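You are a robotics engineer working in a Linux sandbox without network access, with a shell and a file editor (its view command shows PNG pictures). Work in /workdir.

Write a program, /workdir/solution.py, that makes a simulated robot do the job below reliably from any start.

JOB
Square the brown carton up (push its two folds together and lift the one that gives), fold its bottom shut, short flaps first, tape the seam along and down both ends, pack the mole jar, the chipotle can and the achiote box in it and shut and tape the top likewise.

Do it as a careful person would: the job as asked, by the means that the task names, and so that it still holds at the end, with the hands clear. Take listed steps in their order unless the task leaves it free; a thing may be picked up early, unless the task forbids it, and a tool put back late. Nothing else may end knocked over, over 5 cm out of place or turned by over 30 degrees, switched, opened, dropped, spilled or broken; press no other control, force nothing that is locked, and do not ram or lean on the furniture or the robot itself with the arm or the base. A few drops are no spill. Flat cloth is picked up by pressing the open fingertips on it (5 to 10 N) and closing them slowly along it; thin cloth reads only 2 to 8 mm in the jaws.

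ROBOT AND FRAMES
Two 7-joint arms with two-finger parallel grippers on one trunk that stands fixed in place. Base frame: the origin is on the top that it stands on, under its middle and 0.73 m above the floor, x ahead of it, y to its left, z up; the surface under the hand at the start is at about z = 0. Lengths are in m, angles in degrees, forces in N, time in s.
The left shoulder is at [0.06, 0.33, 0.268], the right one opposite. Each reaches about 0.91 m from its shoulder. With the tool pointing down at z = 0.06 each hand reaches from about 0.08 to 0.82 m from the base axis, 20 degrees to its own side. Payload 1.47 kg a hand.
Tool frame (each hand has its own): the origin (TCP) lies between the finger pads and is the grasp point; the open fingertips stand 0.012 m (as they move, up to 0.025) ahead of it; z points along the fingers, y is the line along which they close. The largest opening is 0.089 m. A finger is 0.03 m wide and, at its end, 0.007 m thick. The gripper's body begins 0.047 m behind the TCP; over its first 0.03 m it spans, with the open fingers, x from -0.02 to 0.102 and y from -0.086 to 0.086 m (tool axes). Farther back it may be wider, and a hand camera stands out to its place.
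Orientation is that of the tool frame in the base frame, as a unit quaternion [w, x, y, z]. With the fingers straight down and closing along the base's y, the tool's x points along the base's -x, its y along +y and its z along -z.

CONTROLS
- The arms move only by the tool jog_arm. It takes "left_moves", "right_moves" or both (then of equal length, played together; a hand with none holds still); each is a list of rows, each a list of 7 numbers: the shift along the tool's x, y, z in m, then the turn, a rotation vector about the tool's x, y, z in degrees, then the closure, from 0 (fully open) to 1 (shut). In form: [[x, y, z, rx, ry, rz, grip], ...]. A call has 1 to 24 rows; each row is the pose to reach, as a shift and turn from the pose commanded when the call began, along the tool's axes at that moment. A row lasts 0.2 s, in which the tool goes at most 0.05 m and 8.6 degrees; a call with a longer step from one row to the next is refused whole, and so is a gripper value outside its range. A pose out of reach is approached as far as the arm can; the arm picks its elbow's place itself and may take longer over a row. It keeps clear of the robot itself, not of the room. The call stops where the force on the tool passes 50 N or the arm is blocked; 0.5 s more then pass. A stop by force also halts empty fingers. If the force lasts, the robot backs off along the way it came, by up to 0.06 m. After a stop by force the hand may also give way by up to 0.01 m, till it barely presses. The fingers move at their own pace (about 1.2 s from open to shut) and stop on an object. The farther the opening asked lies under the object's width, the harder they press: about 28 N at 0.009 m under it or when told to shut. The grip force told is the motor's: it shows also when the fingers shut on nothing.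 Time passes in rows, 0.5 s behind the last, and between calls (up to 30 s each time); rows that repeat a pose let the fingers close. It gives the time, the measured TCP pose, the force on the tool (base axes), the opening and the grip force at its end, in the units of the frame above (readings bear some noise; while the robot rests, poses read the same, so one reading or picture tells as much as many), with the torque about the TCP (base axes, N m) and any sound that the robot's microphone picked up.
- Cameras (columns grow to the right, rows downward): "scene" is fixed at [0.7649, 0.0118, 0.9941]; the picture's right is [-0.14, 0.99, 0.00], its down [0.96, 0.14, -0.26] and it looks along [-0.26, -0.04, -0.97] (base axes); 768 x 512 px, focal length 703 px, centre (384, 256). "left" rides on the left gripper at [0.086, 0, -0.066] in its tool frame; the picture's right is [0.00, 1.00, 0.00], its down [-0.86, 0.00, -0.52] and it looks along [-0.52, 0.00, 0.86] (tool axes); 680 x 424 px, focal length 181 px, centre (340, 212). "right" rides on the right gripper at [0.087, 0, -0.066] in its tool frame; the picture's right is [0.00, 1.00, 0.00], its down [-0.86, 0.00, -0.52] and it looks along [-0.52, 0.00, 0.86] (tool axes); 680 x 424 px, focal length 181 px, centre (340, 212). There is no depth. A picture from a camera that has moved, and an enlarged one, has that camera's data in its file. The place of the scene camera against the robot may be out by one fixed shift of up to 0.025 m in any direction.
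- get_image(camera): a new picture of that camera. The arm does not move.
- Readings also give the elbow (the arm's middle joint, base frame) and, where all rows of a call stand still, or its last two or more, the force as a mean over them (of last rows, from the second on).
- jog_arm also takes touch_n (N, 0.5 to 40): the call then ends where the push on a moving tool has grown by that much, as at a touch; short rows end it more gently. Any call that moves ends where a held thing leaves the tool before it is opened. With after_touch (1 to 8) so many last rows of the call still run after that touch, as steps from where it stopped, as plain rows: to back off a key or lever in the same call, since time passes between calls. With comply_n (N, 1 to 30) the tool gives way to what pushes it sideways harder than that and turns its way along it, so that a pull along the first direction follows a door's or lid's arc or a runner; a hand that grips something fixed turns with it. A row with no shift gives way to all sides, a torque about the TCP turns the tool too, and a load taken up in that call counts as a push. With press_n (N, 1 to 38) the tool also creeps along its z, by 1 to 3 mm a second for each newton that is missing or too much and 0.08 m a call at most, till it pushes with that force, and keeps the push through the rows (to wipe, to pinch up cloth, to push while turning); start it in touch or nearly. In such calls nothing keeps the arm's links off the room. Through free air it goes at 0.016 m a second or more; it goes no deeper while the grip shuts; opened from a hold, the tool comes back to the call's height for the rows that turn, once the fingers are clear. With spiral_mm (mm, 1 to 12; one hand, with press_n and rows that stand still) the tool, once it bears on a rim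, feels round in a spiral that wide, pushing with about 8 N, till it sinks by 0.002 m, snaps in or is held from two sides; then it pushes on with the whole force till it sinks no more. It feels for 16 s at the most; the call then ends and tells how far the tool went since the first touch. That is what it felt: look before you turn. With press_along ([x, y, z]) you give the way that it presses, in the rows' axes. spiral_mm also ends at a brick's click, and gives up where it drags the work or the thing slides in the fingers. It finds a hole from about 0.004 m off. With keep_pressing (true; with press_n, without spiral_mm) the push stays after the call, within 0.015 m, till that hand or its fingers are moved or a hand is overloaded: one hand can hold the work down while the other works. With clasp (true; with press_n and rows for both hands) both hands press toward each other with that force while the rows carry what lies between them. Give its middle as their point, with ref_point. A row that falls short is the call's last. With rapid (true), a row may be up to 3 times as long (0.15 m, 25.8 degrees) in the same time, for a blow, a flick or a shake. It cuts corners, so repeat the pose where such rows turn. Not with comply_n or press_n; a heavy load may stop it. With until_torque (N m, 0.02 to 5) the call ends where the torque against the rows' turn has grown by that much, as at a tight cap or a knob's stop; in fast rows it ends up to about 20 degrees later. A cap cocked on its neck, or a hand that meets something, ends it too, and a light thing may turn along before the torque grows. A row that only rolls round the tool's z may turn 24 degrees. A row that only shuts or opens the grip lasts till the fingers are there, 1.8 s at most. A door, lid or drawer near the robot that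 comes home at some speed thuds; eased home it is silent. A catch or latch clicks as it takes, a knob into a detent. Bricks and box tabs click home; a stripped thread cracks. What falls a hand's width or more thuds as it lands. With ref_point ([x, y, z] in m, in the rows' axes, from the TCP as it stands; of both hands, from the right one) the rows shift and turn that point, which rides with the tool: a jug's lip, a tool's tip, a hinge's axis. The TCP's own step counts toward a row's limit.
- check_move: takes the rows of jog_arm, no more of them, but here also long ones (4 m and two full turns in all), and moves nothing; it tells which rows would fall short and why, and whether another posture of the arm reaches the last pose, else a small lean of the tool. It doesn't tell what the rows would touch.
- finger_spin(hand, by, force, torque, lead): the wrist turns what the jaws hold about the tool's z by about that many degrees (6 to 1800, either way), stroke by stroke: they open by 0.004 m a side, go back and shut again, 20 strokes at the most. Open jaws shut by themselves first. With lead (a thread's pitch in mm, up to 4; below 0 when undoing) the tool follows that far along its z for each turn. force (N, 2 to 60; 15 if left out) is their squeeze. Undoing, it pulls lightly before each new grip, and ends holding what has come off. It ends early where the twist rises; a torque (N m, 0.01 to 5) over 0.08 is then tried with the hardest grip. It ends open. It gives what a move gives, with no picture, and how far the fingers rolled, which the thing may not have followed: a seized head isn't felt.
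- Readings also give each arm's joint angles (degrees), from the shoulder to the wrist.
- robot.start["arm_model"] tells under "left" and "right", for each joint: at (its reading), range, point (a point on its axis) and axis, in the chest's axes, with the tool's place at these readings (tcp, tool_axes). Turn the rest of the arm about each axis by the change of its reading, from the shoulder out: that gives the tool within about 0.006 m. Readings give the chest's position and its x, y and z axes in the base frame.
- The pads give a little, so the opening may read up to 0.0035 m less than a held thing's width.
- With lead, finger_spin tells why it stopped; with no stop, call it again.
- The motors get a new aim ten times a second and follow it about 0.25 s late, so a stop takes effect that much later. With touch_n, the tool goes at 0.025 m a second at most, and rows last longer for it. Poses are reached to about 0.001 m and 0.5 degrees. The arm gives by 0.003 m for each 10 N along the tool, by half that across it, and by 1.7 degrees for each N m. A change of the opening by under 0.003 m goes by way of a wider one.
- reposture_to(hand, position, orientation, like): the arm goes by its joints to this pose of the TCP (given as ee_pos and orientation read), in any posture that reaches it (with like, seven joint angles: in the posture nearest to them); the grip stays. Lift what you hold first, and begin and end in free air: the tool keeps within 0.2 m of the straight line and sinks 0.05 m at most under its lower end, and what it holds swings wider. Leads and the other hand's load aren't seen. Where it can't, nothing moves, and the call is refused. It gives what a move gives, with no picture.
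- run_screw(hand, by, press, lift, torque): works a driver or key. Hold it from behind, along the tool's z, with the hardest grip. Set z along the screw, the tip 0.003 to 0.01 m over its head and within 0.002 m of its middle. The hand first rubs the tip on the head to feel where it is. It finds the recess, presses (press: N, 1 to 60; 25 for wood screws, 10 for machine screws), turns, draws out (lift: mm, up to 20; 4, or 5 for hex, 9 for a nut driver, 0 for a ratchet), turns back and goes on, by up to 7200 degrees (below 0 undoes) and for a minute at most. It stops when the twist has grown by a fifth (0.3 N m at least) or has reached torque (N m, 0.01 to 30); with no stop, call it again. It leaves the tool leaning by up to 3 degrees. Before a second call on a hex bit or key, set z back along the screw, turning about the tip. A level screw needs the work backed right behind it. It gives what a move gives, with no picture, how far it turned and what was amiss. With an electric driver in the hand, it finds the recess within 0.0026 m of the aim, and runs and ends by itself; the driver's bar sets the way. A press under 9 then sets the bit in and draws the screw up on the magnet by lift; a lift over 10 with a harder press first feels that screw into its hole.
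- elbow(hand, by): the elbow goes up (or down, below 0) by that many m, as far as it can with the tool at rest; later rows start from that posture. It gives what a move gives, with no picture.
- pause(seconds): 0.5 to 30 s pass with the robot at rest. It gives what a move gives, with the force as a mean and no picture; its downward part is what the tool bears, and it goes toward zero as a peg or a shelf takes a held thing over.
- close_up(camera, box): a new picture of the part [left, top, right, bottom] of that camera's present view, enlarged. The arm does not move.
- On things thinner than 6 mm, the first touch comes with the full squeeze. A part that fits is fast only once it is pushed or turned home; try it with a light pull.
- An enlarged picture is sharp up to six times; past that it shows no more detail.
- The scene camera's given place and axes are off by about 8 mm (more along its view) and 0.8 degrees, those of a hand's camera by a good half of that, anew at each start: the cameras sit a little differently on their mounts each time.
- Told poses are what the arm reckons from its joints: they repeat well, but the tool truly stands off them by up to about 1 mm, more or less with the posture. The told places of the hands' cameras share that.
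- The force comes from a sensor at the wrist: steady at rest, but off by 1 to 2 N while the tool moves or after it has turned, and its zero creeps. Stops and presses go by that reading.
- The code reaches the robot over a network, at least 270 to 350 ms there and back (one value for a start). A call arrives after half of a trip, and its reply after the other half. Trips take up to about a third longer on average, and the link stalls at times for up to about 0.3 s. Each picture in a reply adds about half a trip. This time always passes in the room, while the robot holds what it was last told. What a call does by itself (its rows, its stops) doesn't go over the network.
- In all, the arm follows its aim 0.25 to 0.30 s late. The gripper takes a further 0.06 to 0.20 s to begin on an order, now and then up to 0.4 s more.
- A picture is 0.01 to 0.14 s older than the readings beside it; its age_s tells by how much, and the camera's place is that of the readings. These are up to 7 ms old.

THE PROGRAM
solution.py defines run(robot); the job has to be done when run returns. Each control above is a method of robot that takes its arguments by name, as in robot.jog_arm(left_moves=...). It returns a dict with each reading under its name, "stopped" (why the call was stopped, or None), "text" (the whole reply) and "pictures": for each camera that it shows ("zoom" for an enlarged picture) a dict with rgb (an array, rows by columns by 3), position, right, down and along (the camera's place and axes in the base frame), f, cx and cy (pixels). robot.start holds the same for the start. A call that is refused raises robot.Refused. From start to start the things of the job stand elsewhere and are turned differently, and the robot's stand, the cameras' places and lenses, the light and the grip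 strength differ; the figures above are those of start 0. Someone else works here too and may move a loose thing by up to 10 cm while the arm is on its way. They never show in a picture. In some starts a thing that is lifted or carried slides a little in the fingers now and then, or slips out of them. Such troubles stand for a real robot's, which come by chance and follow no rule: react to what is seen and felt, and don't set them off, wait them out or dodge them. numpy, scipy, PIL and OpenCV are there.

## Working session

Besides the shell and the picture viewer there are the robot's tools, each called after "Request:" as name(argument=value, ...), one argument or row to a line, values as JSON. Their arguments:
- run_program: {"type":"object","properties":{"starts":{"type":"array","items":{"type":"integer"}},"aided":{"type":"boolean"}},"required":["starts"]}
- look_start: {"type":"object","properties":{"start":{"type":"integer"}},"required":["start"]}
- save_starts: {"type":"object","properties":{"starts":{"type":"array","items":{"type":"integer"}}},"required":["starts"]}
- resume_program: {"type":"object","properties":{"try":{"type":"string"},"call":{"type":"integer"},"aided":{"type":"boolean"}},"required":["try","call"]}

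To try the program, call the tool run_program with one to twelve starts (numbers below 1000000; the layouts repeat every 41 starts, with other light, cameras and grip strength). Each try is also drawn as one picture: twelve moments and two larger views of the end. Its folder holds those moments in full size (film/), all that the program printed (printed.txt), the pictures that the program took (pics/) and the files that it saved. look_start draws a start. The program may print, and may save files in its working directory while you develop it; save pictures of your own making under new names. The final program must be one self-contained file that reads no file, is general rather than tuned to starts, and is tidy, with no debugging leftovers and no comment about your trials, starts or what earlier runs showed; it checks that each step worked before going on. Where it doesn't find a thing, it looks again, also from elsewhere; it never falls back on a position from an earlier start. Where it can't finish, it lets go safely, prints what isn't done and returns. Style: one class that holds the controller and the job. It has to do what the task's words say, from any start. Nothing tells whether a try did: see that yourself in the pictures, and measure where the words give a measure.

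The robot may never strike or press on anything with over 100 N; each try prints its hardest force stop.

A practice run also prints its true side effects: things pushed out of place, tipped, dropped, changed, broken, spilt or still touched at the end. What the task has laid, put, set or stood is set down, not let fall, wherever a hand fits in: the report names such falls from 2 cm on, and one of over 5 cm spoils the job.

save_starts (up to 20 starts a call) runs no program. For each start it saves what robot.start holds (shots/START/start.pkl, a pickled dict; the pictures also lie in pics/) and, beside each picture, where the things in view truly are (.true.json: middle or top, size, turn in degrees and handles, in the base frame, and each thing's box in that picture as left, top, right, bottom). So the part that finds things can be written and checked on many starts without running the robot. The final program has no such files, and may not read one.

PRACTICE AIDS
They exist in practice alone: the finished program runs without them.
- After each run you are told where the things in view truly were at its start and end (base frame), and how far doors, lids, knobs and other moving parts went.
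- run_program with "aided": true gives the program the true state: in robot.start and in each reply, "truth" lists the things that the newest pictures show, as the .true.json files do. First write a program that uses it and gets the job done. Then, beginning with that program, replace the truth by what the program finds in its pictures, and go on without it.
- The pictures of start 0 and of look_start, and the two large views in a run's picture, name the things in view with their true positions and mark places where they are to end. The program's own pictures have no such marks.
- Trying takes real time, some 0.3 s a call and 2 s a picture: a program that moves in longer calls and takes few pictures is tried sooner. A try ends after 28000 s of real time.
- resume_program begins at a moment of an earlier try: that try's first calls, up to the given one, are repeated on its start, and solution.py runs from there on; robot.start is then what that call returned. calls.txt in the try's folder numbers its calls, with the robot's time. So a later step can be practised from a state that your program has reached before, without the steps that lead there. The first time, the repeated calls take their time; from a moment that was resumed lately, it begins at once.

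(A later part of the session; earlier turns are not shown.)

Request:
run_program(
  starts=[602173,885152,428364,853532,345292,910395,712047,886928,847760,933758],
)

```text
start 602173: the program ran to its end; ended at 1237 s after 658 calls; force stops 0; side effects: none; picture: runs/058_start602173/film.png
truly, at the start (base frame, m): mole jar middle [0.629, 0.315, 0.038], turned -51.0 degrees; brown carton inside top [0.693, -0.157, 0.089], turned 107.0 degrees; chipotle can middle [0.546, 0.269, 0.027], turned -69.0 degrees; achiote box middle [0.463, 0.223, 0.019], turned -57.0 degrees; carton leaflet middle [0.238, -0.019, 0.133], turned 89.0 degrees; aluminum tray middle [0.546, 0.269, 0.007], turned -61.0 degrees; brown carton back top flap middle [0.511, -0.035, 0.012], turned to 0.0 degrees (shut 90.0, open 0.0); brown carton front top flap middle [0.56, -0.197, 0.002], turned to 0.0 degrees (shut 90.0, open 0.0); dial middle [0.46, 0.56, 0.218], turned to 0.0 degrees (shut 0.0, open 355.0); brown carton left top flap middle [0.574, -0.23, 0.009], turned to 0.0 degrees (shut 90.0, open 0.0); kitchen timer middle [0.46, 0.56, 0.187], turned 80.0 degrees; brown carton back wall middle [0.601, -0.007, 0.012], turned to 178.0 degrees (shut 90.0, open 0.0)
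truly, at the end (base frame, m): brown carton middle [0.478, -0.072, 0.052], turned 117.0 degrees; brown carton right top flap middle [0.52, 0.041, 0.098], turned to 91.2 degrees (shut 90.0, open 0.0); brown carton right wall middle [0.499, 0.079, 0.052], turned to 87.9 degrees (shut 90.0, open 0.0); brown carton back top flap middle [0.592, -0.008, 0.103], turned to 90.1 degrees (shut 90.0, open 0.0); brown carton front top flap middle [0.516, -0.052, 0.103], turned to 90.2 degrees (shut 90.0, open 0.0); brown carton left top flap middle [0.588, -0.101, 0.099], turned to 90.0 degrees (shut 90.0, open 0.0); red tape gun middle [0.614, -0.434, 0.029], turned 175.0 degrees; brown carton back wall middle [0.63, 0.011, 0.052], turned to 92.1 degrees (shut 90.0, open 0.0); aluminum tray middle [0.546, 0.269, 0.007], turned -61.0 degrees; brown carton left wall middle [0.609, -0.139, 0.052], turned to 87.9 degrees (shut 90.0, open 0.0); carton leaflet middle [0.238, -0.019, 0.133], turned 89.0 degrees; dial middle [0.46, 0.56, 0.218], turned to 0.0 degrees (shut 0.0, open 355.0); kitchen timer middle [0.46, 0.56, 0.187], turned 80.0 degrees
truly, parts that move: brown carton back top flap turns from 90 (shut) to 0 (open) degrees: 0 at the start, -1.5 to 90.3 on the way, 90.1 at the end; brown carton front top flap turns from 90 (shut) to 0 (open) degrees: 0 at the start, -0.1 to 90.2 on the way, 90.2 at the end; dial turns from 0 (shut) to 355 (open) degrees: 0 at the start, 0 to 0 on the way, 0 at the end; brown carton left top flap turns from 90 (shut) to 0 (open) degrees: 0 at the start, 0 to 147.8 on the way, 90 at the end; brown carton back wall turns from 90 (shut) to 0 (open) degrees: 178 at the start, 45 to 178 on the way, 92.1 at the end; brown carton left wall turns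 from 90 (shut) to 0 (open) degrees: 2 at the start, 2 to 135.1 on the way, 87.9 at the end; brown carton left bottom flap turns from 90 (shut) to 0 (open) degrees: 0 at the start, 0 to 149.1 on the way, 89.7 at the end; brown carton front bottom flap turns from 90 (shut) to 0 (open) degrees: 0 at the start, 0 to 90.2 on the way, 90 at the end
The carton is packed, and taped shut at the bottom and the top.

start 885152: the program ran to its end; ended at 1284 s after 693 calls; force stops 0; side effects: none; picture: runs/058_start885152/film.png
truly, at the start (base frame, m): mole jar middle [0.374, 0.324, 0.038], turned 89.0 degrees; brown carton inside top [0.535, -0.087, 0.089], turned 85.0 degrees; chipotle can middle [0.467, 0.306, 0.027], turned 71.0 degrees; achiote box middle [0.56, 0.287, 0.019], turned 83.0 degrees; carton leaflet middle [0.197, -0.045, 0.133], turned 83.0 degrees; brown carton left top flap middle [0.398, -0.11, 0.009], turned to 0.0 degrees (shut 90.0, open 0.0); brown carton front top flap middle [0.398, -0.075, 0.002], turned to 0.0 degrees (shut 90.0, open 0.0); brown carton left wall middle [0.488, -0.118, 0.009], turned to 2.0 degrees (shut 90.0, open 0.0); brown carton left bottom flap middle [0.578, -0.125, 0.009], turned to 0.0 degrees (shut 90.0, open 0.0); aluminum tray middle [0.467, 0.306, 0.007], turned 79.0 degrees; brown carton back top flap middle [0.412, 0.095, 0.012], turned to 0.0 degrees (shut 90.0, open 0.0); brown carton front bottom flap middle [0.585, -0.091, 0.002], turned to 0.0 degrees (shut 90.0, open 0.0); dial middle [0.36, 0.61, 0.218], turned to 0.0 degrees (shut 0.0, open 355.0); brown carton back wall middle [0.506, 0.087, 0.012], turned to 178.0 degrees (shut 90.0, open 0.0); kitchen timer middle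 [0.36, 0.61, 0.187], turned 80.0 degrees; red tape gun middle [0.487, -0.376, 0.029], turned 176.0 degrees
truly, at the end (base frame, m): brown carton middle [0.429, -0.029, 0.052], turned 125.0 degrees; brown carton right top flap middle [0.454, 0.088, 0.098], turned to 91.3 degrees (shut 90.0, open 0.0); brown carton back top flap middle [0.532, 0.051, 0.103], turned to 90.1 degrees (shut 90.0, open 0.0); brown carton front top flap middle [0.464, -0.004, 0.103], turned to 90.3 degrees (shut 90.0, open 0.0); brown carton right wall middle [0.429, 0.123, 0.052], turned to 87.8 degrees (shut 90.0, open 0.0); brown carton back wall middle [0.568, 0.075, 0.052], turned to 92.2 degrees (shut 90.0, open 0.0); brown carton left top flap middle [0.542, -0.042, 0.099], turned to 90.0 degrees (shut 90.0, open 0.0); red tape gun middle [0.489, -0.39, 0.029], turned 176.0 degrees; aluminum tray middle [0.467, 0.306, 0.007], turned 79.0 degrees; brown carton left wall middle [0.568, -0.077, 0.052], turned to 87.8 degrees (shut 90.0, open 0.0); carton leaflet middle [0.197, -0.045, 0.133], turned 83.0 degrees
truly, parts that move: brown carton left top flap turns from 90 (shut) to 0 (open) degrees: 0 at the start, 0 to 146.6 on the way, 90 at the end; brown carton front top flap turns from 90 (shut) to 0 (open) degrees: 0 at the start, -0.8 to 90.3 on the way, 90.3 at the end; brown carton left wall turns from 90 (shut) to 0 (open) degrees: 2 at the start, 2 to 135.1 on the way, 87.8 at the end; brown carton left bottom flap turns from 90 (shut) to 0 (open) degrees: 0 at the start, 0 to 151.2 on the way, 89.7 at the end; brown carton back top flap turns from 90 (shut) to 0 (open) degrees: 0 at the start, -1.7 to 90.3 on the way, 90.1 at the end; brown carton front bottom flap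 turns from 90 (shut) to 0 (open) degrees: 0 at the start, 0 to 90.1 on the way, 90 at the end; dial turns from 0 (shut) to 355 (open) degrees: 0 at the start, 0 to 0 on the way, 0 at the end; brown carton back wall turns from 90 (shut) to 0 (open) degrees: 178 at the start, 45 to 178 on the way, 92.2 at the end
Trying to pack the achiote box: the achiote box has slipped from the fingers.
Trying to tape the second half of the top seam: the tape gun has slipped from the fingers.
The carton is packed, and taped shut at the bottom and the top.

start 428364: the program ran to its end; ended at 1139 s after 629 calls; force stops 0; side effects: none; picture: runs/058_start428364/film.png
truly, at the start (base frame, m): mole jar middle [0.394, 0.298, 0.038], turned 113.0 degrees; brown carton inside top [0.567, -0.114, 0.089], turned 107.0 degrees; chipotle can middle [0.486, 0.32, 0.027], turned 95.0 degrees; achiote box middle [0.579, 0.341, 0.019], turned 107.0 degrees; carton leaflet middle [0.207, -0.028, 0.133], turned 93.0 degrees; brown carton left top flap middle [0.449, -0.188, 0.009], turned to 0.0 degrees (shut 90.0, open 0.0); brown carton front top flap middle [0.435, -0.156, 0.002], turned to 0.0 degrees (shut 90.0, open 0.0); brown carton back top flap middle [0.384, 0.006, 0.012], turned to 0.0 degrees (shut 90.0, open 0.0); brown carton back wall middle [0.474, 0.034, 0.012], turned to 178.0 degrees (shut 90.0, open 0.0); brown carton left wall middle [0.535, -0.161, 0.009], turned to 2.0 degrees (shut 90.0, open 0.0); aluminum tray middle [0.486, 0.32, 0.007], turned 103.0 degrees; brown carton back bottom flap middle [0.563, 0.062, 0.012], turned to 0.0 degrees (shut 90.0, open 0.0); dial middle [0.36, 0.56, 0.218], turned to 0.0 degrees (shut 0.0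, open 355.0); kitchen timer middle [0.36, 0.56, 0.187], turned 80.0 degrees; brown carton left bottom flap middle [0.621, -0.134, 0.009], turned to 0.0 degrees (shut 90.0, open 0.0); brown carton front bottom flap middle [0.614, -0.1, 0.002], turned to 0.0 degrees (shut 90.0, open 0.0)
truly, at the end (base frame, m): brown carton middle [0.468, 0.018, 0.052], turned 115.0 degrees; brown carton right top flap middle [0.514, 0.129, 0.098], turned to 90.9 degrees (shut 90.0, open 0.0); brown carton back top flap middle [0.584, 0.078, 0.103], turned to 90.1 degrees (shut 90.0, open 0.0); brown carton front top flap middle [0.508, 0.036, 0.103], turned to 90.2 degrees (shut 90.0, open 0.0); brown carton right wall middle [0.494, 0.168, 0.052], turned to 87.9 degrees (shut 90.0, open 0.0); brown carton left top flap middle [0.578, -0.015, 0.098], turned to 91.1 degrees (shut 90.0, open 0.0); brown carton back wall middle [0.623, 0.097, 0.052], turned to 92.1 degrees (shut 90.0, open 0.0); red tape gun middle [0.512, -0.511, 0.029], turned 176.0 degrees; brown carton left wall middle [0.598, -0.053, 0.052], turned to 87.9 degrees (shut 90.0, open 0.0); aluminum tray middle [0.486, 0.32, 0.007], turned 103.0 degrees; carton leaflet middle [0.207, -0.028, 0.133], turned 93.0 degrees; dial middle [0.36, 0.56, 0.218], turned to 0.0 degrees (shut 0.0, open 355.0); kitchen timer middle [0.36, 0.56, 0.187], turned 80.0 degrees
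truly, parts that move: brown carton left top flap turns from 90 (shut) to 0 (open) degrees: 0 at the start, 0 to 150 on the way, 91.1 at the end; brown carton front top flap turns from 90 (shut) to 0 (open) degrees: 0 at the start, -0.7 to 90.2 on the way, 90.2 at the end; brown carton back top flap turns from 90 (shut) to 0 (open) degrees: 0 at the start, -0.9 to 90.3 on the way, 90.1 at the end; brown carton back wall turns from 90 (shut) to 0 (open) degrees: 178 at the start, 45 to 178 on the way, 92.1 at the end; brown carton left wall turns from 90 (shut) to 0 (open) degrees: 2 at the start, 2 to 135.1 on the way, 87.9 at the end; brown carton back bottom flap turns from 90 (shut) to 0 (open) degrees: 0 at the start, 0 to 90.3 on the way, 90 at the end; dial turns from 0 (shut) to 355 (open) degrees: 0 at the start, 0 to 0 on the way, 0 at the end; brown carton left bottom flap turns from 90 (shut) to 0 (open) degrees: 0 at the start, 0 to 149 on the way, 89.7 at the end
The carton is packed, and taped shut at the bottom and the top.

start 853532: the program ran to its end; ended at 1194 s after 642 calls; force stops 0; side effects: none; picture: runs/058_start853532/film.png
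truly, at the start (base frame, m): mole jar middle [0.585, 0.2, 0.038], turned -119.0 degrees; brown carton inside top [0.589, -0.195, 0.089], turned 95.0 degrees; chipotle can middle [0.511, 0.26, 0.027], turned -137.0 degrees; achiote box middle [0.437, 0.32, 0.019], turned -125.0 degrees; carton leaflet middle [0.196, -0.031, 0.133], turned 98.0 degrees; brown carton back top flap middle [0.437, -0.038, 0.012], turned to 0.0 degrees (shut 90.0, open 0.0); brown carton front top flap middle [0.451, -0.208, 0.002], turned to 0.0 degrees (shut 90.0, open 0.0); brown carton left top flap middle [0.458, -0.242, 0.009], turned to 0.0 degrees (shut 90.0, open 0.0); brown carton back wall middle [0.53, -0.03, 0.012], turned to 178.0 degrees (shut 90.0, open 0.0); brown carton left wall middle [0.548, -0.234, 0.009], turned to 2.0 degrees (shut 90.0, open 0.0); aluminum tray middle [0.511, 0.26, 0.007], turned -129.0 degrees; dial middle [0.36, 0.56, 0.218], turned to 0.0 degrees (shut 0.0, open 355.0)
truly, at the end (base frame, m): brown carton middle [0.439, -0.109, 0.052], turned 122.0 degrees; brown carton right top flap middle [0.47, 0.008, 0.099], turned to 90.5 degrees (shut 90.0, open 0.0); brown carton back top flap middle [0.546, -0.034, 0.103], turned to 90.0 degrees (shut 90.0, open 0.0); brown carton right wall middle [0.446, 0.043, 0.052], turned to 87.8 degrees (shut 90.0, open 0.0); brown carton left top flap middle [0.552, -0.127, 0.099], turned to 90.8 degrees (shut 90.0, open 0.0); brown carton front top flap middle [0.476, -0.086, 0.103], turned to 90.2 degrees (shut 90.0, open 0.0); brown carton left wall middle [0.576, -0.163, 0.052], turned to 87.8 degrees (shut 90.0, open 0.0); brown carton back wall middle [0.583, -0.011, 0.052], turned to 92.2 degrees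 (shut 90.0, open 0.0); aluminum tray middle [0.511, 0.26, 0.007], turned -129.0 degrees; red tape gun middle [0.491, -0.52, 0.029], turned 154.0 degrees; carton leaflet middle [0.196, -0.031, 0.133], turned 98.0 degrees
truly, parts that move: brown carton back top flap turns from 90 (shut) to 0 (open) degrees: 0 at the start, -1.4 to 90.3 on the way, 90 at the end; brown carton front top flap turns from 90 (shut) to 0 (open) degrees: 0 at the start, 0 to 90.2 on the way, 90.2 at the end; brown carton left top flap turns from 90 (shut) to 0 (open) degrees: 0 at the start, 0 to 149.4 on the way, 90.8 at the end; brown carton back wall turns from 90 (shut) to 0 (open) degrees: 178 at the start, 45 to 178 on the way, 92.2 at the end; brown carton left wall turns from 90 (shut) to 0 (open) degrees: 2 at the start, 2 to 135.1 on the way, 87.8 at the end; dial turns from 0 (shut) to 355 (open) degrees: 0 at the start, 0 to 0 on the way, 0 at the end; brown carton left bottom flap turns from 90 (shut) to 0 (open) degrees: 0 at the start, 0 to 148.8 on the way, 89.7 at the end; brown carton front bottom flap turns from 90 (shut) to 0 (open) degrees: 0 at the start, 0 to 90 on the way, 90 at the end
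The carton is packed, and taped shut at the bottom and the top.

start 345292: the program ran to its end; ended at 347 s after 193 calls; force stops 0; side effects: none; picture: runs/058_start345292/film.png
truly, at the start (base frame, m): mole jar middle [0.703, 0.285, 0.038], turned -59.0 degrees; brown carton inside top [0.673, -0.137, 0.089], turned 107.0 degrees; chipotle can middle [0.615, 0.251, 0.027], turned -77.0 degrees; achiote box middle [0.526, 0.216, 0.019], turned -65.0 degrees; dial middle [0.46, 0.56, 0.218], turned to 0.0 degrees (shut 0.0, open 355.0); white plate middle [0.435, 0.8, 0.18], turned 90.0 degrees; kitchen timer middle [0.46, 0.56, 0.187], turned 80.0 degrees; kitchen scale tare button middle [0.282, 0.631, 0.189], slid to -0.0 (shut 0.0, open 0.002); carton leaflet middle [0.275, -0.015, 0.133], turned 84.0 degrees; kitchen scale middle [0.2, 0.57, 0.179], turned 94.0 degrees; brown carton back top flap middle [0.49, -0.015, 0.012], turned to 0.0 degrees (shut 90.0, open 0.0); left drawer middle [0.63, 0.745, 0.024], slid to 0.0 (shut 0.0, open 0.38); brown carton right top flap middle [0.484, 0.02, 0.005], turned to -0.0 degrees (shut 90.0, open 0.0); brown carton front top flap middle [0.54, -0.177, 0.002], turned to 0.0 degrees (shut 90.0, open 0.0); brown carton left top flap middle [0.554, -0.21, 0.009], turned to 0.0 degrees (shut 90.0, open 0.0); brown carton back wall middle [0.58, 0.013, 0.012], turned to 178.0 degrees (shut 90.0, open 0.0)
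truly, at the end (base frame, m): brown carton middle [0.609, -0.011, 0.137], turned 118.0 degrees; mole jar middle [0.703, 0.285, 0.038], turned -59.0 degrees; chipotle can middle [0.615, 0.251, 0.027], turned -77.0 degrees; achiote box middle [0.526, 0.216, 0.019], turned -65.0 degrees; brown carton right bottom flap middle [0.492, 0.02, 0.182], turned to 91.7 degrees (shut 90.0, open 0.0); brown carton right wall middle [0.473, 0.059, 0.137], turned to 87.7 degrees (shut 90.0, open 0.0); brown carton front bottom flap middle [0.578, -0.027, 0.213], turned to 53.1 degrees (shut 90.0, open 0.0); dial middle [0.46, 0.56, 0.218], turned to 0.0 degrees (shut 0.0, open 355.0); kitchen timer middle [0.46, 0.56, 0.187], turned 80.0 degrees; brown carton left wall middle [0.588, -0.156, 0.137], turned to 87.7 degrees (shut 90.0, open 0.0); brown carton left bottom flap middle [0.569, -0.117, 0.184], turned to 89.4 degrees (shut 90.0, open 0.0); brown carton back bottom flap middle [0.483, -0.071, 0.213], turned to 53.4 degrees (shut 90.0, open 0.0); aluminum tray middle [0.615, 0.251, 0.007], turned -69.0 degrees; brown carton right top flap middle [0.473, 0.059, 0.047], turned to -0.0 degrees (shut 90.0, open 0.0); brown carton back wall middle [0.453, -0.087, 0.137], turned to 92.3 degrees (shut 90.0, open 0.0); brown carton left top flap middle [0.588, -0.156, 0.047], turned to -0.0 degrees (shut 90.0, open 0.0)
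truly, parts that move: dial turns from 0 (shut) to 355 (open) degrees: 0 at the start, 0 to 0 on the way, 0 at the end; kitchen scale tare button slides from 0 (shut) to 2 (open) mm: -0 at the start, -0 to -0 on the way, -0 at the end; brown carton back top flap turns from 90 (shut) to 0 (open) degrees: 0 at the start, -0.3 to 1.3 on the way, 0.5 at the end; left drawer slides from 0 (shut) to 380 (open) mm: 0 at the start, 0 to 0 on the way, 0 at the end; brown carton right top flap turns from 90 (shut) to 0 (open) degrees: -0 at the start, -0 to -0 on the way, -0 at the end; brown carton front top flap turns from 90 (shut) to 0 (open) degrees: 0 at the start, 0 to 0.9 on the way, 0.9 at the end; brown carton left top flap turns from 90 (shut) to 0 (open) degrees: 0 at the start, 0 to 0 on the way, -0 at the end; brown carton back wall turns from 90 (shut) to 0 (open) degrees: 178 at the start, 45 to 178 on the way, 92.3 at the end
Trying to tape the first half of the bottom seam: the tape gun has slipped from the fingers.
Trying to tape the first half of the bottom seam: the right arm has no room to work.
Trying to tape the first half of the bottom seam: the right arm has no room to work.
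Trying to tape the first half of the bottom seam: the right arm has no room to work.
Trying to tape the first half of the bottom seam: the right arm has no room to work.
Not done: tape the first half of the bottom seam; turn the carton round; tape the second half of the bottom seam; lay it on its side; stand it upright; pack the mole jar; pack the chipotle can; pack the achiote box; set the carton straight to shut its top; fold the short top flaps; fold the long top flaps; tape the first half of the top seam; turn the carton round; tape the second half of the top seam; take the hands away.

start 910395: the program ran to its end; ended at 1188 s after 658 calls; force stops 0; side effects: none; picture: runs/058_start910395/film.png
truly, at the start (base frame, m): mole jar middle [0.703, 0.285, 0.038], turned -59.0 degrees; brown carton inside top [0.672, -0.137, 0.089], turned 107.0 degrees; chipotle can middle [0.615, 0.25, 0.027], turned -77.0 degrees; achiote box middle [0.526, 0.216, 0.019], turned -65.0 degrees; kitchen scale tare button middle [0.282, 0.631, 0.189], slid to -0.0 (shut 0.0, open 0.002); dial middle [0.46, 0.56, 0.218], turned to 0.0 degrees (shut 0.0, open 355.0); kitchen timer middle [0.46, 0.56, 0.187], turned 80.0 degrees; kitchen scale middle [0.2, 0.57, 0.179], turned 94.0 degrees; white plate middle [0.435, 0.8, 0.18], turned 90.0 degrees; carton leaflet middle [0.275, -0.015, 0.133], turned 84.0 degrees; brown carton back top flap middle [0.49, -0.015, 0.012], turned to 0.0 degrees (shut 90.0, open 0.0); brown carton front top flap middle [0.54, -0.177, 0.002], turned to 0.0 degrees (shut 90.0, open 0.0); brown carton left top flap middle [0.554, -0.21, 0.009], turned to 0.0 degrees (shut 90.0, open 0.0); brown carton right top flap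 middle [0.484, 0.02, 0.005], turned to -0.0 degrees (shut 90.0, open 0.0); left drawer middle [0.631, 0.745, 0.024], slid to 0.0 (shut 0.0, open 0.38); brown carton back wall middle [0.58, 0.012, 0.012], turned to 178.0 degrees (shut 90.0, open 0.0)
truly, at the end (base frame, m): brown carton middle [0.558, -0.051, 0.052], turned 116.0 degrees; brown carton right top flap middle [0.602, 0.061, 0.098], turned to 91.5 degrees (shut 90.0, open 0.0); brown carton right wall middle [0.582, 0.099, 0.052], turned to 87.9 degrees (shut 90.0, open 0.0); brown carton front top flap middle [0.597, -0.032, 0.103], turned to 90.1 degrees (shut 90.0, open 0.0); brown carton back top flap middle [0.673, 0.011, 0.103], turned to 90.0 degrees (shut 90.0, open 0.0); red tape gun middle [0.603, -0.478, 0.029], turned 170.0 degrees; aluminum tray middle [0.615, 0.25, 0.007], turned -69.0 degrees; brown carton back wall middle [0.711, 0.03, 0.052], turned to 92.1 degrees (shut 90.0, open 0.0); brown carton left top flap middle [0.667, -0.082, 0.099], turned to 89.8 degrees (shut 90.0, open 0.0); brown carton left wall middle [0.688, -0.12, 0.052], turned to 87.9 degrees (shut 90.0, open 0.0); carton leaflet middle [0.275, -0.015, 0.133], turned 84.0 degrees; dial middle [0.46, 0.56, 0.218], turned to 0.0 degrees (shut 0.0, open 355.0); kitchen timer middle [0.46, 0.56, 0.187], turned 80.0 degrees
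truly, parts that move: kitchen scale tare button slides from 0 (shut) to 2 (open) mm: -0 at the start, -0 to -0 on the way, -0 at the end; dial turns from 0 (shut) to 355 (open) degrees: 0 at the start, 0 to 0 on the way, 0 at the end; brown carton back top flap turns from 90 (shut) to 0 (open) degrees: 0 at the start, -1.5 to 90.3 on the way, 90 at the end; brown carton front top flap turns from 90 (shut) to 0 (open) degrees: 0 at the start, 0 to 90.1 on the way, 90.1 at the end; brown carton left top flap turns from 90 (shut) to 0 (open) degrees: 0 at the start, 0 to 147.8 on the way, 89.8 at the end; brown carton right top flap turns from 90 (shut) to 0 (open) degrees: -0 at the start, -0 to 150.4 on the way, 91.5 at the end; left drawer slides from 0 (shut) to 380 (open) mm: 0 at the start, 0 to 0 on the way, 0 at the end; brown carton back wall turns from 90 (shut) to 0 (open) degrees: 178 at the start, 45 to 178 on the way, 92.1 at the end
The carton is packed, and taped shut at the bottom and the top.

start 712047: the program ran to its end; ended at 1237 s after 653 calls; force stops 0; side effects: none; picture: runs/058_start712047/film.png
truly, at the start (base frame, m): mole jar middle [0.597, 0.339, 0.038], turned 9.0 degrees; brown carton inside top [0.571, -0.203, 0.089], turned 84.0 degrees; chipotle can middle [0.595, 0.244, 0.027], turned -9.0 degrees; achiote box middle [0.593, 0.149, 0.019], turned 3.0 degrees; carton leaflet middle [0.247, -0.018, 0.133], turned 78.0 degrees; brown carton left top flap middle [0.433, -0.222, 0.009], turned to 0.0 degrees (shut 90.0, open 0.0); brown carton front top flap middle [0.433, -0.187, 0.002], turned to 0.0 degrees (shut 90.0, open 0.0); brown carton back top flap middle [0.452, -0.018, 0.012], turned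 to 0.0 degrees (shut 90.0, open 0.0); aluminum tray middle [0.595, 0.244, 0.007], turned -1.0 degrees; brown carton left wall middle [0.523, -0.233, 0.009], turned to 2.0 degrees (shut 90.0, open 0.0); brown carton back wall middle [0.546, -0.029, 0.012], turned to 178.0 degrees (shut 90.0, open 0.0); brown carton back bottom flap middle [0.639, -0.039, 0.012], turned to 0.0 degrees (shut 90.0, open 0.0); brown carton left bottom flap middle [0.612, -0.243, 0.009], turned to 0.0 degrees (shut 90.0, open 0.0); brown carton front bottom flap middle [0.62, -0.208, 0.002], turned to 0.0 degrees (shut 90.0, open 0.0); red tape gun middle [0.494, -0.458, 0.029], turned 170.0 degrees
truly, at the end (base frame, m): brown carton middle [0.497, -0.123, 0.052], turned 123.0 degrees; brown carton right top flap middle [0.527, -0.007, 0.097], turned to 92.3 degrees (shut 90.0, open 0.0); brown carton right wall middle [0.503, 0.029, 0.052], turned to 88.3 degrees (shut 90.0, open 0.0); brown carton left top flap middle [0.61, -0.14, 0.099], turned to 90.0 degrees (shut 90.0, open 0.0); brown carton front top flap middle [0.533, -0.099, 0.103], turned to 90.3 degrees (shut 90.0, open 0.0); brown carton back top flap middle [0.604, -0.048, 0.103], turned to 90.2 degrees (shut 90.0, open 0.0); red tape gun middle [0.496, -0.466, 0.029], turned 172.0 degrees; brown carton left wall middle [0.634, -0.176, 0.052], turned to 88.3 degrees (shut 90.0, open 0.0); aluminum tray middle [0.595, 0.244, 0.007], turned -1.0 degrees; brown carton back wall middle [0.64, -0.025, 0.052], turned to 91.7 degrees (shut 90.0, open 0.0); carton leaflet middle [0.247, -0.018, 0.133], turned 78.0 degrees
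truly, parts that move: brown carton left top flap turns from 90 (shut) to 0 (open) degrees: 0 at the start, 0 to 146 on the way, 90 at the end; brown carton front top flap turns from 90 (shut) to 0 (open) degrees: 0 at the start, -0.3 to 90.3 on the way, 90.3 at the end; brown carton back top flap turns from 90 (shut) to 0 (open) degrees: 0 at the start, -1.9 to 90.3 on the way, 90.2 at the end; brown carton left wall turns from 90 (shut) to 0 (open) degrees: 2 at the start, 2 to 135.1 on the way, 88.3 at the end; brown carton back wall turns from 90 (shut) to 0 (open) degrees: 178 at the start, 45 to 178 on the way, 91.7 at the end; brown carton back bottom flap turns from 90 (shut) to 0 (open) degrees: 0 at the start, 0 to 90.3 on the way, 90 at the end; brown carton left bottom flap turns from 90 (shut) to 0 (open) degrees: 0 at the start, 0 to 150.3 on the way, 89.7 at the end; brown carton front bottom flap turns from 90 (shut) to 0 (open) degrees: 0 at the start, 0 to 90.1 on the way, 90 at the end
The carton is packed, and taped shut at the bottom and the top.

start 886928: the program ran to its end; ended at 1257 s after 649 calls; force stops 0; side effects: none; picture: runs/058_start886928/film.png
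truly, at the start (base frame, m): mole jar middle [0.7, 0.314, 0.038], turned -69.0 degrees; brown carton inside top [0.633, -0.122, 0.089], turned 83.0 degrees; chipotle can middle [0.607, 0.297, 0.027], turned -87.0 degrees; achiote box middle [0.513, 0.279, 0.019], turned -75.0 degrees; white plate middle [0.435, 0.8, 0.18], turned 90.0 degrees; dial middle [0.46, 0.56, 0.218], turned to 0.0 degrees (shut 0.0, open 355.0); kitchen timer middle [0.46, 0.56, 0.187], turned 80.0 degrees; kitchen scale tare button middle [0.282, 0.631, 0.189], slid to -0.0 (shut 0.0, open 0.002); kitchen scale middle [0.2, 0.57, 0.179], turned 94.0 degrees; carton leaflet middle [0.265, 0.002, 0.133], turned 76.0 degrees; left drawer middle [0.63, 0.745, 0.024], slid to 0.0 (shut 0.0, open 0.38); brown carton left top flap middle [0.495, -0.141, 0.009], turned to 0.0 degrees (shut 90.0, open 0.0); brown carton front top flap middle [0.496, -0.106, 0.002], turned to 0.0 degrees (shut 90.0, open 0.0); brown carton back top flap middle [0.516, 0.063, 0.012], turned to 0.0 degrees (shut 90.0, open 0.0); brown carton left wall middle [0.585, -0.152, 0.009], turned to 2.0 degrees (shut 90.0, open 0.0); brown carton right top flap middle [0.524, 0.098, 0.005], turned to -0.0 degrees (shut 90.0, open 0.0)
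truly, at the end (base frame, m): brown carton middle [0.488, -0.035, 0.052], turned 115.0 degrees; brown carton right top flap middle [0.533, 0.076, 0.098], turned to 92.0 degrees (shut 90.0, open 0.0); brown carton back top flap middle [0.603, 0.026, 0.103], turned to 90.1 degrees (shut 90.0, open 0.0); brown carton right wall middle [0.514, 0.115, 0.052], turned to 87.9 degrees (shut 90.0, open 0.0); brown carton front top flap middle [0.527, -0.017, 0.103], turned to 90.2 degrees (shut 90.0, open 0.0); red tape gun middle [0.622, -0.399, 0.029], turned -173.0 degrees; brown carton back wall middle [0.643, 0.044, 0.052], turned to 92.1 degrees (shut 90.0, open 0.0); brown carton left top flap middle [0.597, -0.067, 0.099], turned to 90.0 degrees (shut 90.0, open 0.0); brown carton left wall middle [0.617, -0.106, 0.052], turned to 87.9 degrees (shut 90.0, open 0.0); aluminum tray middle [0.607, 0.297, 0.007], turned -79.0 degrees; carton leaflet middle [0.265, 0.002, 0.133], turned 76.0 degrees; dial middle [0.46, 0.56, 0.218], turned to 0.0 degrees (shut 0.0, open 355.0); kitchen timer middle [0.46, 0.56, 0.187], turned 80.0 degrees
truly, parts that move: dial turns from 0 (shut) to 355 (open) degrees: 0 at the start, 0 to 0 on the way, 0 at the end; kitchen scale tare button slides from 0 (shut) to 2 (open) mm: -0 at the start, -0 to -0 on the way, -0 at the end; left drawer slides from 0 (shut) to 380 (open) mm: 0 at the start, 0 to 0 on the way, 0 at the end; brown carton left top flap turns from 90 (shut) to 0 (open) degrees: 0 at the start, 0 to 147.6 on the way, 90 at the end; brown carton front top flap turns from 90 (shut) to 0 (open) degrees: 0 at the start, 0 to 90.2 on the way, 90.2 at the end; brown carton back top flap turns from 90 (shut) to 0 (open)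 degrees: 0 at the start, -1.7 to 90.3 on the way, 90.1 at the end; brown carton left wall turns from 90 (shut) to 0 (open) degrees: 2 at the start, 2 to 135.1 on the way, 87.9 at the end; brown carton right top flap turns from 90 (shut) to 0 (open) degrees: -0 at the start, -0 to 151.5 on the way, 92 at the end
The carton is packed, and taped shut at the bottom and the top.

start 847760: the program ran to its end; ended at 1209 s after 658 calls; force stops 0; side effects: none; picture: runs/058_start847760/film.png
truly, at the start (base frame, m): mole jar middle [0.374, 0.324, 0.038], turned 89.0 degrees; brown carton inside top [0.536, -0.086, 0.089], turned 85.0 degrees; chipotle can middle [0.467, 0.306, 0.027], turned 71.0 degrees; achiote box middle [0.56, 0.287, 0.019], turned 83.0 degrees; aluminum tray middle [0.467, 0.306, 0.007], turned 79.0 degrees; carton leaflet middle [0.197, -0.045, 0.133], turned 83.0 degrees; brown carton back top flap middle [0.412, 0.095, 0.012], turned to 0.0 degrees (shut 90.0, open 0.0); brown carton left top flap middle [0.398, -0.11, 0.009], turned to 0.0 degrees (shut 90.0, open 0.0); brown carton front top flap middle [0.398, -0.075, 0.002], turned to 0.0 degrees (shut 90.0, open 0.0); brown carton back wall middle [0.506, 0.087, 0.012], turned to 178.0 degrees (shut 90.0, open 0.0); brown carton left wall middle [0.488, -0.118, 0.009], turned to 2.0 degrees (shut 90.0, open 0.0); dial middle [0.36, 0.61, 0.218], turned to 0.0 degrees (shut 0.0, open 355.0); brown carton left bottom flap middle [0.578, -0.125, 0.009], turned to 0.0 degrees (shut 90.0, open 0.0); brown carton back bottom flap middle [0.599, 0.079, 0.012], turned to 0.0 degrees (shut 90.0, open 0.0); kitchen timer middle [0.36, 0.61, 0.187], turned 80.0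 degrees; brown carton front bottom flap middle [0.585, -0.091, 0.002], turned to 0.0 degrees (shut 90.0, open 0.0)
truly, at the end (base frame, m): brown carton middle [0.456, 0.017, 0.052], turned 96.0 degrees; brown carton right top flap middle [0.535, 0.108, 0.099], turned to 90.6 degrees (shut 90.0, open 0.0); brown carton front top flap middle [0.499, 0.022, 0.103], turned to 90.3 degrees (shut 90.0, open 0.0); brown carton back top flap middle [0.585, 0.037, 0.103], turned to 90.1 degrees (shut 90.0, open 0.0); brown carton right wall middle [0.528, 0.151, 0.052], turned to 87.9 degrees (shut 90.0, open 0.0); red tape gun middle [0.488, -0.382, 0.029], turned 177.0 degrees; brown carton left top flap middle [0.55, -0.049, 0.099], turned to 90.4 degrees (shut 90.0, open 0.0); brown carton back wall middle [0.628, 0.042, 0.052], turned to 92.1 degrees (shut 90.0, open 0.0); aluminum tray middle [0.467, 0.306, 0.007], turned 79.0 degrees; brown carton left wall middle [0.556, -0.091, 0.052], turned to 87.9 degrees (shut 90.0, open 0.0); carton leaflet middle [0.197, -0.046, 0.133], turned 83.0 degrees
truly, parts that move: brown carton back top flap turns from 90 (shut) to 0 (open) degrees: 0 at the start, -1 to 90.3 on the way, 90.1 at the end; brown carton left top flap turns from 90 (shut) to 0 (open) degrees: 0 at the start, 0 to 149.1 on the way, 90.4 at the end; brown carton front top flap turns from 90 (shut) to 0 (open) degrees: 0 at the start, 0 to 90.3 on the way, 90.3 at the end; brown carton back wall turns from 90 (shut) to 0 (open) degrees: 178 at the start, 45 to 178 on the way, 92.1 at the end; brown carton left wall turns from 90 (shut) to 0 (open) degrees: 2 at the start, 2 to 135.1 on the way, 87.9 at the end; dial turns from 0 (shut) to 355 (open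) degrees: 0 at the start, 0 to 0 on the way, 0 at the end; brown carton left bottom flap turns from 90 (shut) to 0 (open) degrees: 0 at the start, 0 to 150.6 on the way, 89.7 at the end; brown carton back bottom flap turns from 90 (shut) to 0 (open) degrees: 0 at the start, 0 to 90.3 on the way, 90 at the end
The carton is packed, and taped shut at the bottom and the top.

start 933758: the program ran to its end; ended at 1291 s after 694 calls; force stops 0; side effects: pantry tray was pushed out of place; picture: runs/058_start933758/film.png
truly, at the start (base frame, m): mole jar middle [0.575, 0.199, 0.038], turned -100.0 degrees; brown carton inside top [0.622, -0.215, 0.089], turned 85.0 degrees; chipotle can middle [0.486, 0.232, 0.027], turned -118.0 degrees; achiote box middle [0.397, 0.264, 0.019], turned -106.0 degrees; carton leaflet middle [0.242, -0.208, 0.133], turned 90.0 degrees; aluminum tray middle [0.486, 0.232, 0.007], turned -110.0 degrees; brown carton back top flap middle [0.5, -0.033, 0.012], turned to 0.0 degrees (shut 90.0, open 0.0); brown carton left top flap middle [0.484, -0.237, 0.009], turned to 0.0 degrees (shut 90.0, open 0.0); brown carton front top flap middle [0.484, -0.202, 0.002], turned to 0.0 degrees (shut 90.0, open 0.0); brown carton back wall middle [0.593, -0.042, 0.012], turned to 178.0 degrees (shut 90.0, open 0.0); brown carton left wall middle [0.574, -0.246, 0.009], turned to 2.0 degrees (shut 90.0, open 0.0); red tape gun middle [0.542, -0.442, 0.029], turned 175.0 degrees; brown carton back bottom flap middle [0.687, -0.051, 0.012], turned to 0.0 degrees (shut 90.0, open 0.0); brown carton left bottom flap middle [0.664, -0.254, 0.009], turned to 0.0 degrees (shut 90.0, open 0.0); brown carton front bottom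 flap middle [0.671, -0.22, 0.002], turned to 0.0 degrees (shut 90.0, open 0.0)
truly, at the end (base frame, m): brown carton middle [0.491, -0.146, 0.052], turned 124.0 degrees; brown carton right top flap middle [0.519, -0.029, 0.097], turned to 92.4 degrees (shut 90.0, open 0.0); brown carton left top flap middle [0.604, -0.161, 0.099], turned to 90.4 degrees (shut 90.0, open 0.0); brown carton front top flap middle [0.527, -0.122, 0.103], turned to 90.3 degrees (shut 90.0, open 0.0); brown carton right wall middle [0.494, 0.006, 0.052], turned to 87.8 degrees (shut 90.0, open 0.0); brown carton left wall middle [0.629, -0.196, 0.052], turned to 87.8 degrees (shut 90.0, open 0.0); red tape gun middle [0.544, -0.456, 0.029], turned 174.0 degrees; brown carton back top flap middle [0.596, -0.068, 0.103], turned to 90.3 degrees (shut 90.0, open 0.0); aluminum tray middle [0.49, 0.292, 0.007], turned -107.0 degrees; brown carton back wall middle [0.632, -0.044, 0.052], turned to 92.2 degrees (shut 90.0, open 0.0); carton leaflet middle [0.242, -0.208, 0.133], turned 90.0 degrees; dial middle [0.36, 0.56, 0.218], turned to 0.0 degrees (shut 0.0, open 355.0); kitchen timer middle [0.36, 0.56, 0.187], turned 80.0 degrees
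truly, parts that move: brown carton back top flap turns from 90 (shut) to 0 (open) degrees: 0 at the start, -1.5 to 90.3 on the way, 90.3 at the end; brown carton left top flap turns from 90 (shut) to 0 (open) degrees: 0 at the start, 0 to 148.6 on the way, 90.4 at the end; brown carton front top flap turns from 90 (shut) to 0 (open) degrees: 0 at the start, -0.2 to 90.3 on the way, 90.3 at the end; brown carton back wall turns from 90 (shut) to 0 (open) degrees: 178 at the start, 45 to 178 on the way, 92.2 at the end; brown carton left wall turns from 90 (shut) to 0 (open) degrees: 2 at the start, 2 to 135.1 on the way, 87.8 at the end; brown carton back bottom flap turns from 90 (shut) to 0 (open) degrees: 0 at the start, 0 to 90.3 on the way, 90 at the end; brown carton left bottom flap turns from 90 (shut) to 0 (open) degrees: 0 at the start, 0 to 150.7 on the way, 89.7 at the end; brown carton front bottom flap turns from 90 (shut) to 0 (open) degrees: 0 at the start, 0 to 90.1 on the way, 90 at the end
Trying to square the carton: the carton does not stay square.
The carton is packed, and taped shut at the bottom and the top.
```

```bash
cd /workdir; ls runs/058_start345292 runs/058_start345292/pics | tail -40 | tr '\n' ' '; sed -n 120,160p runs/058_start345292/calls.txt | cut -c1-220
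```

```text
188_left.json 188_left.png 189_right.json 189_right.png 192_scene.json 192_scene.png 193_left.json 193_left.png 194_right.json 194_right.png 197_scene.json 197_scene.png 198_left.json 198_left.png 199_right.json 199_right.png 202_scene.json 202_scene.png 203_left.json 203_left.png 204_right.json 204_right.png 207_scene.json 207_scene.png 208_left.json 208_left.png 209_right.json 209_right.png 212_scene.json 212_scene.png 213_left.json 213_left.png 214_right.json 214_right.png 217_scene.json 217_scene.png 218_left.json 218_left.png 219_right.json 219_right.png 120 234.3 s get_image
121 234.8 s get_image
122 236.6 s jog_arm
123 239.6 s jog_arm
124 245.7 s jog_arm
125 247.4 s jog_arm
126 249.0 s jog_arm
127 250.7 s jog_arm
128 252.3 s jog_arm
129 254.3 s jog_arm
130 256.0 s jog_arm
131 257.3 s jog_arm
132 258.9 s reposture_to
133 260.5 s jog_arm
134 260.9 s get_image
135 261.4 s get_image
136 261.9 s get_image
137 264.8 s reposture_to
138 266.5 s jog_arm
139 266.9 s get_image
140 267.4 s get_image
141 269.1 s jog_arm
142 273.6 s jog_arm
143 275.5 s jog_arm
144 275.9 s get_image
145 278.8 s jog_arm
146 282.3 s jog_arm
147 283.4 s jog_arm
148 286.2 s pause
149 288.9 s reposture_to
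150 291.4 s reposture_to
151 293.1 s jog_arm
152 293.4 s get_image
153 293.9 s get_image
154 294.5 s get_image
155 297.3 s reposture_to
156 298.4 s jog_arm
157 298.8 s get_image
158 299.3 s get_image
159 299.8 s get_image
160 304.8 s reposture_to
```

View /workdir/runs/058_start345292/film.png

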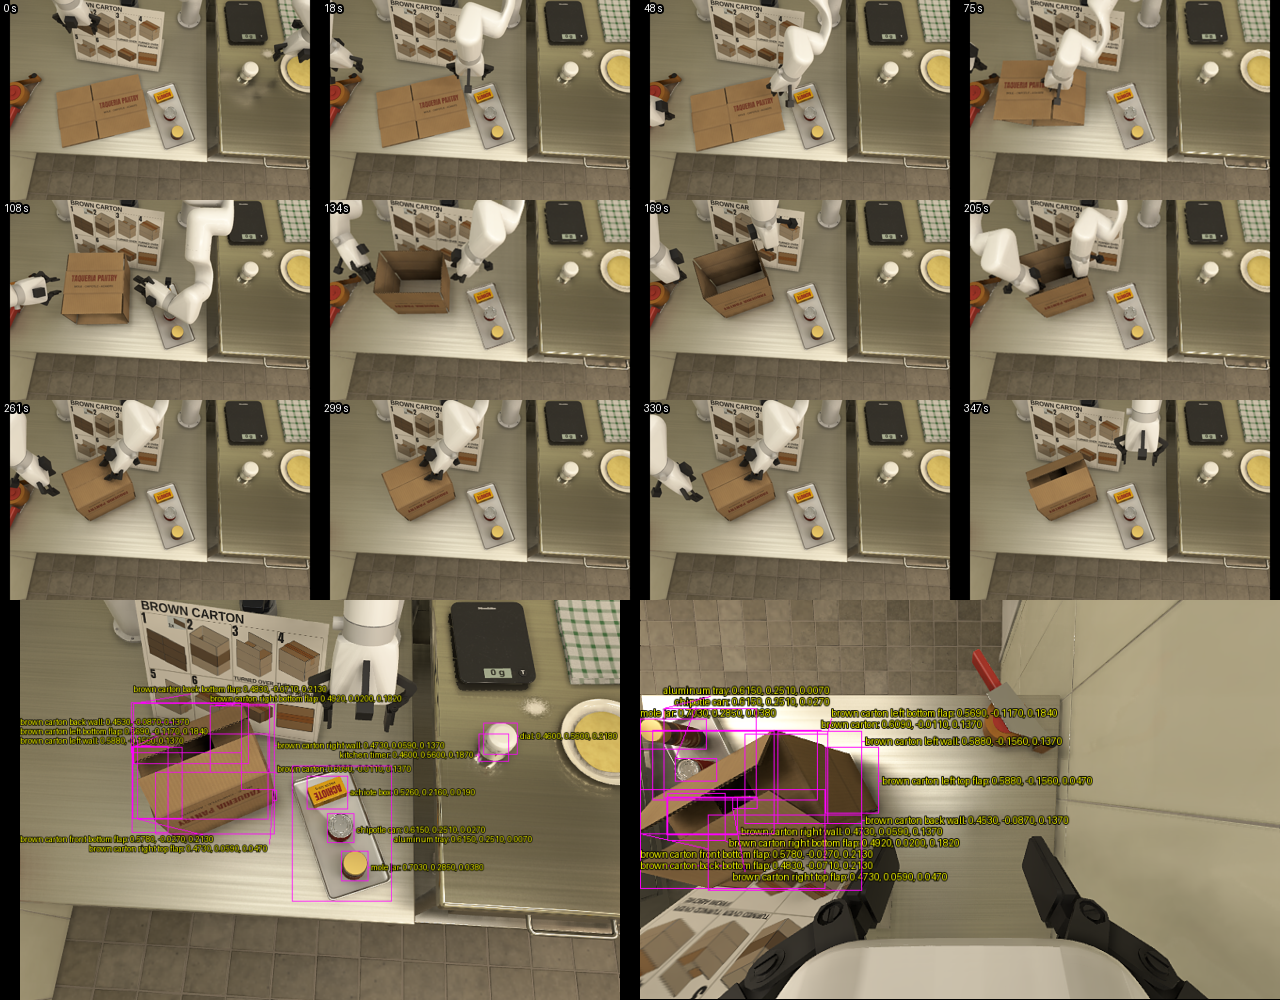

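View /workdir/runs/058_start933758/film.png

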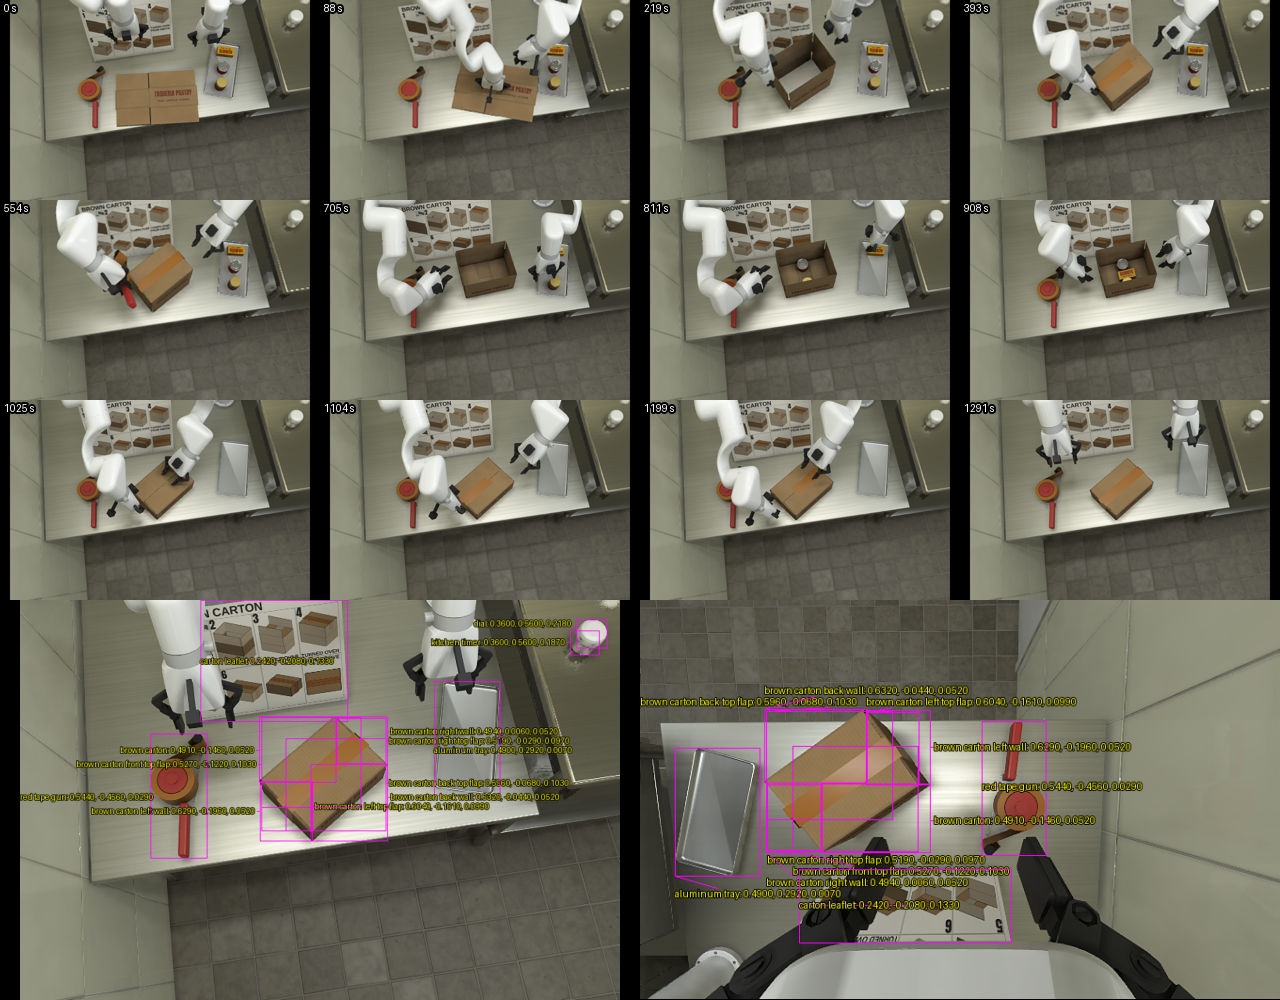

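```bash
cd /workdir && sed -n 1,70p runs/058_start933758/calls.txt | awk '{printf "%s:%s:%s ", $1,$2,substr($4,1,3)}'; echo; ls runs/058_start933758/pics | grep scene.png | head -9 | tr '\n' ' '; python3 mont.py 3 600 $(ls runs/058_start933758/pics/*scene.png | head -6)
```

```text
1:4.5:rep 2:6.9:rep 3:9.6:rep 4:12.3:rep 5:13.6:jog 6:13.9:get 7:14.4:get 8:14.8:get 9:26.1:rep 10:27.6:rep 11:29.3:jog 12:29.6:get 13:30.0:get 14:30.5:get 15:31.9:jog 16:33.4:jog 17:35.2:jog 18:37.0:jog 19:39.5:jog 20:44.5:jog 21:48.3:jog 22:50.1:jog 23:52.8:jog 24:56.6:jog 25:67.5:pau 26:71.4:jog 27:73.5:jog 28:73.9:get 29:74.3:get 30:74.8:get 31:75.8:get 32:76.3:get 33:76.8:get 34:81.0:rep 35:82.0:jog 36:82.3:get 37:82.8:get 38:83.2:get 39:85.5:jog 40:87.2:jog 41:88.2:jog 42:89.3:jog 43:90.4:jog 44:91.5:jog 45:92.5:jog 46:95.2:jog 47:96.5:jog 48:100.0:rep 49:101.6:rep 50:103.2:jog 51:103.5:get 52:104.0:get 53:104.5:get 54:105.9:jog 55:107.4:jog 56:109.2:jog 57:111.1:jog 58:114.3:jog 59:119.4:jog 60:123.1:jog 61:125.0:jog 62:127.6:jog 63:132.1:jog 64:142.9:pau 65:144.9:jog 66:148.0:jog 67:150.1:jog 68:150.4:get 69:150.9:get 70:151.3:get 
000_scene.png 008_scene.png 015_scene.png 037_scene.png 040_scene.png 046_scene.png 064_scene.png 085_scene.png 094_scene.png 
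```

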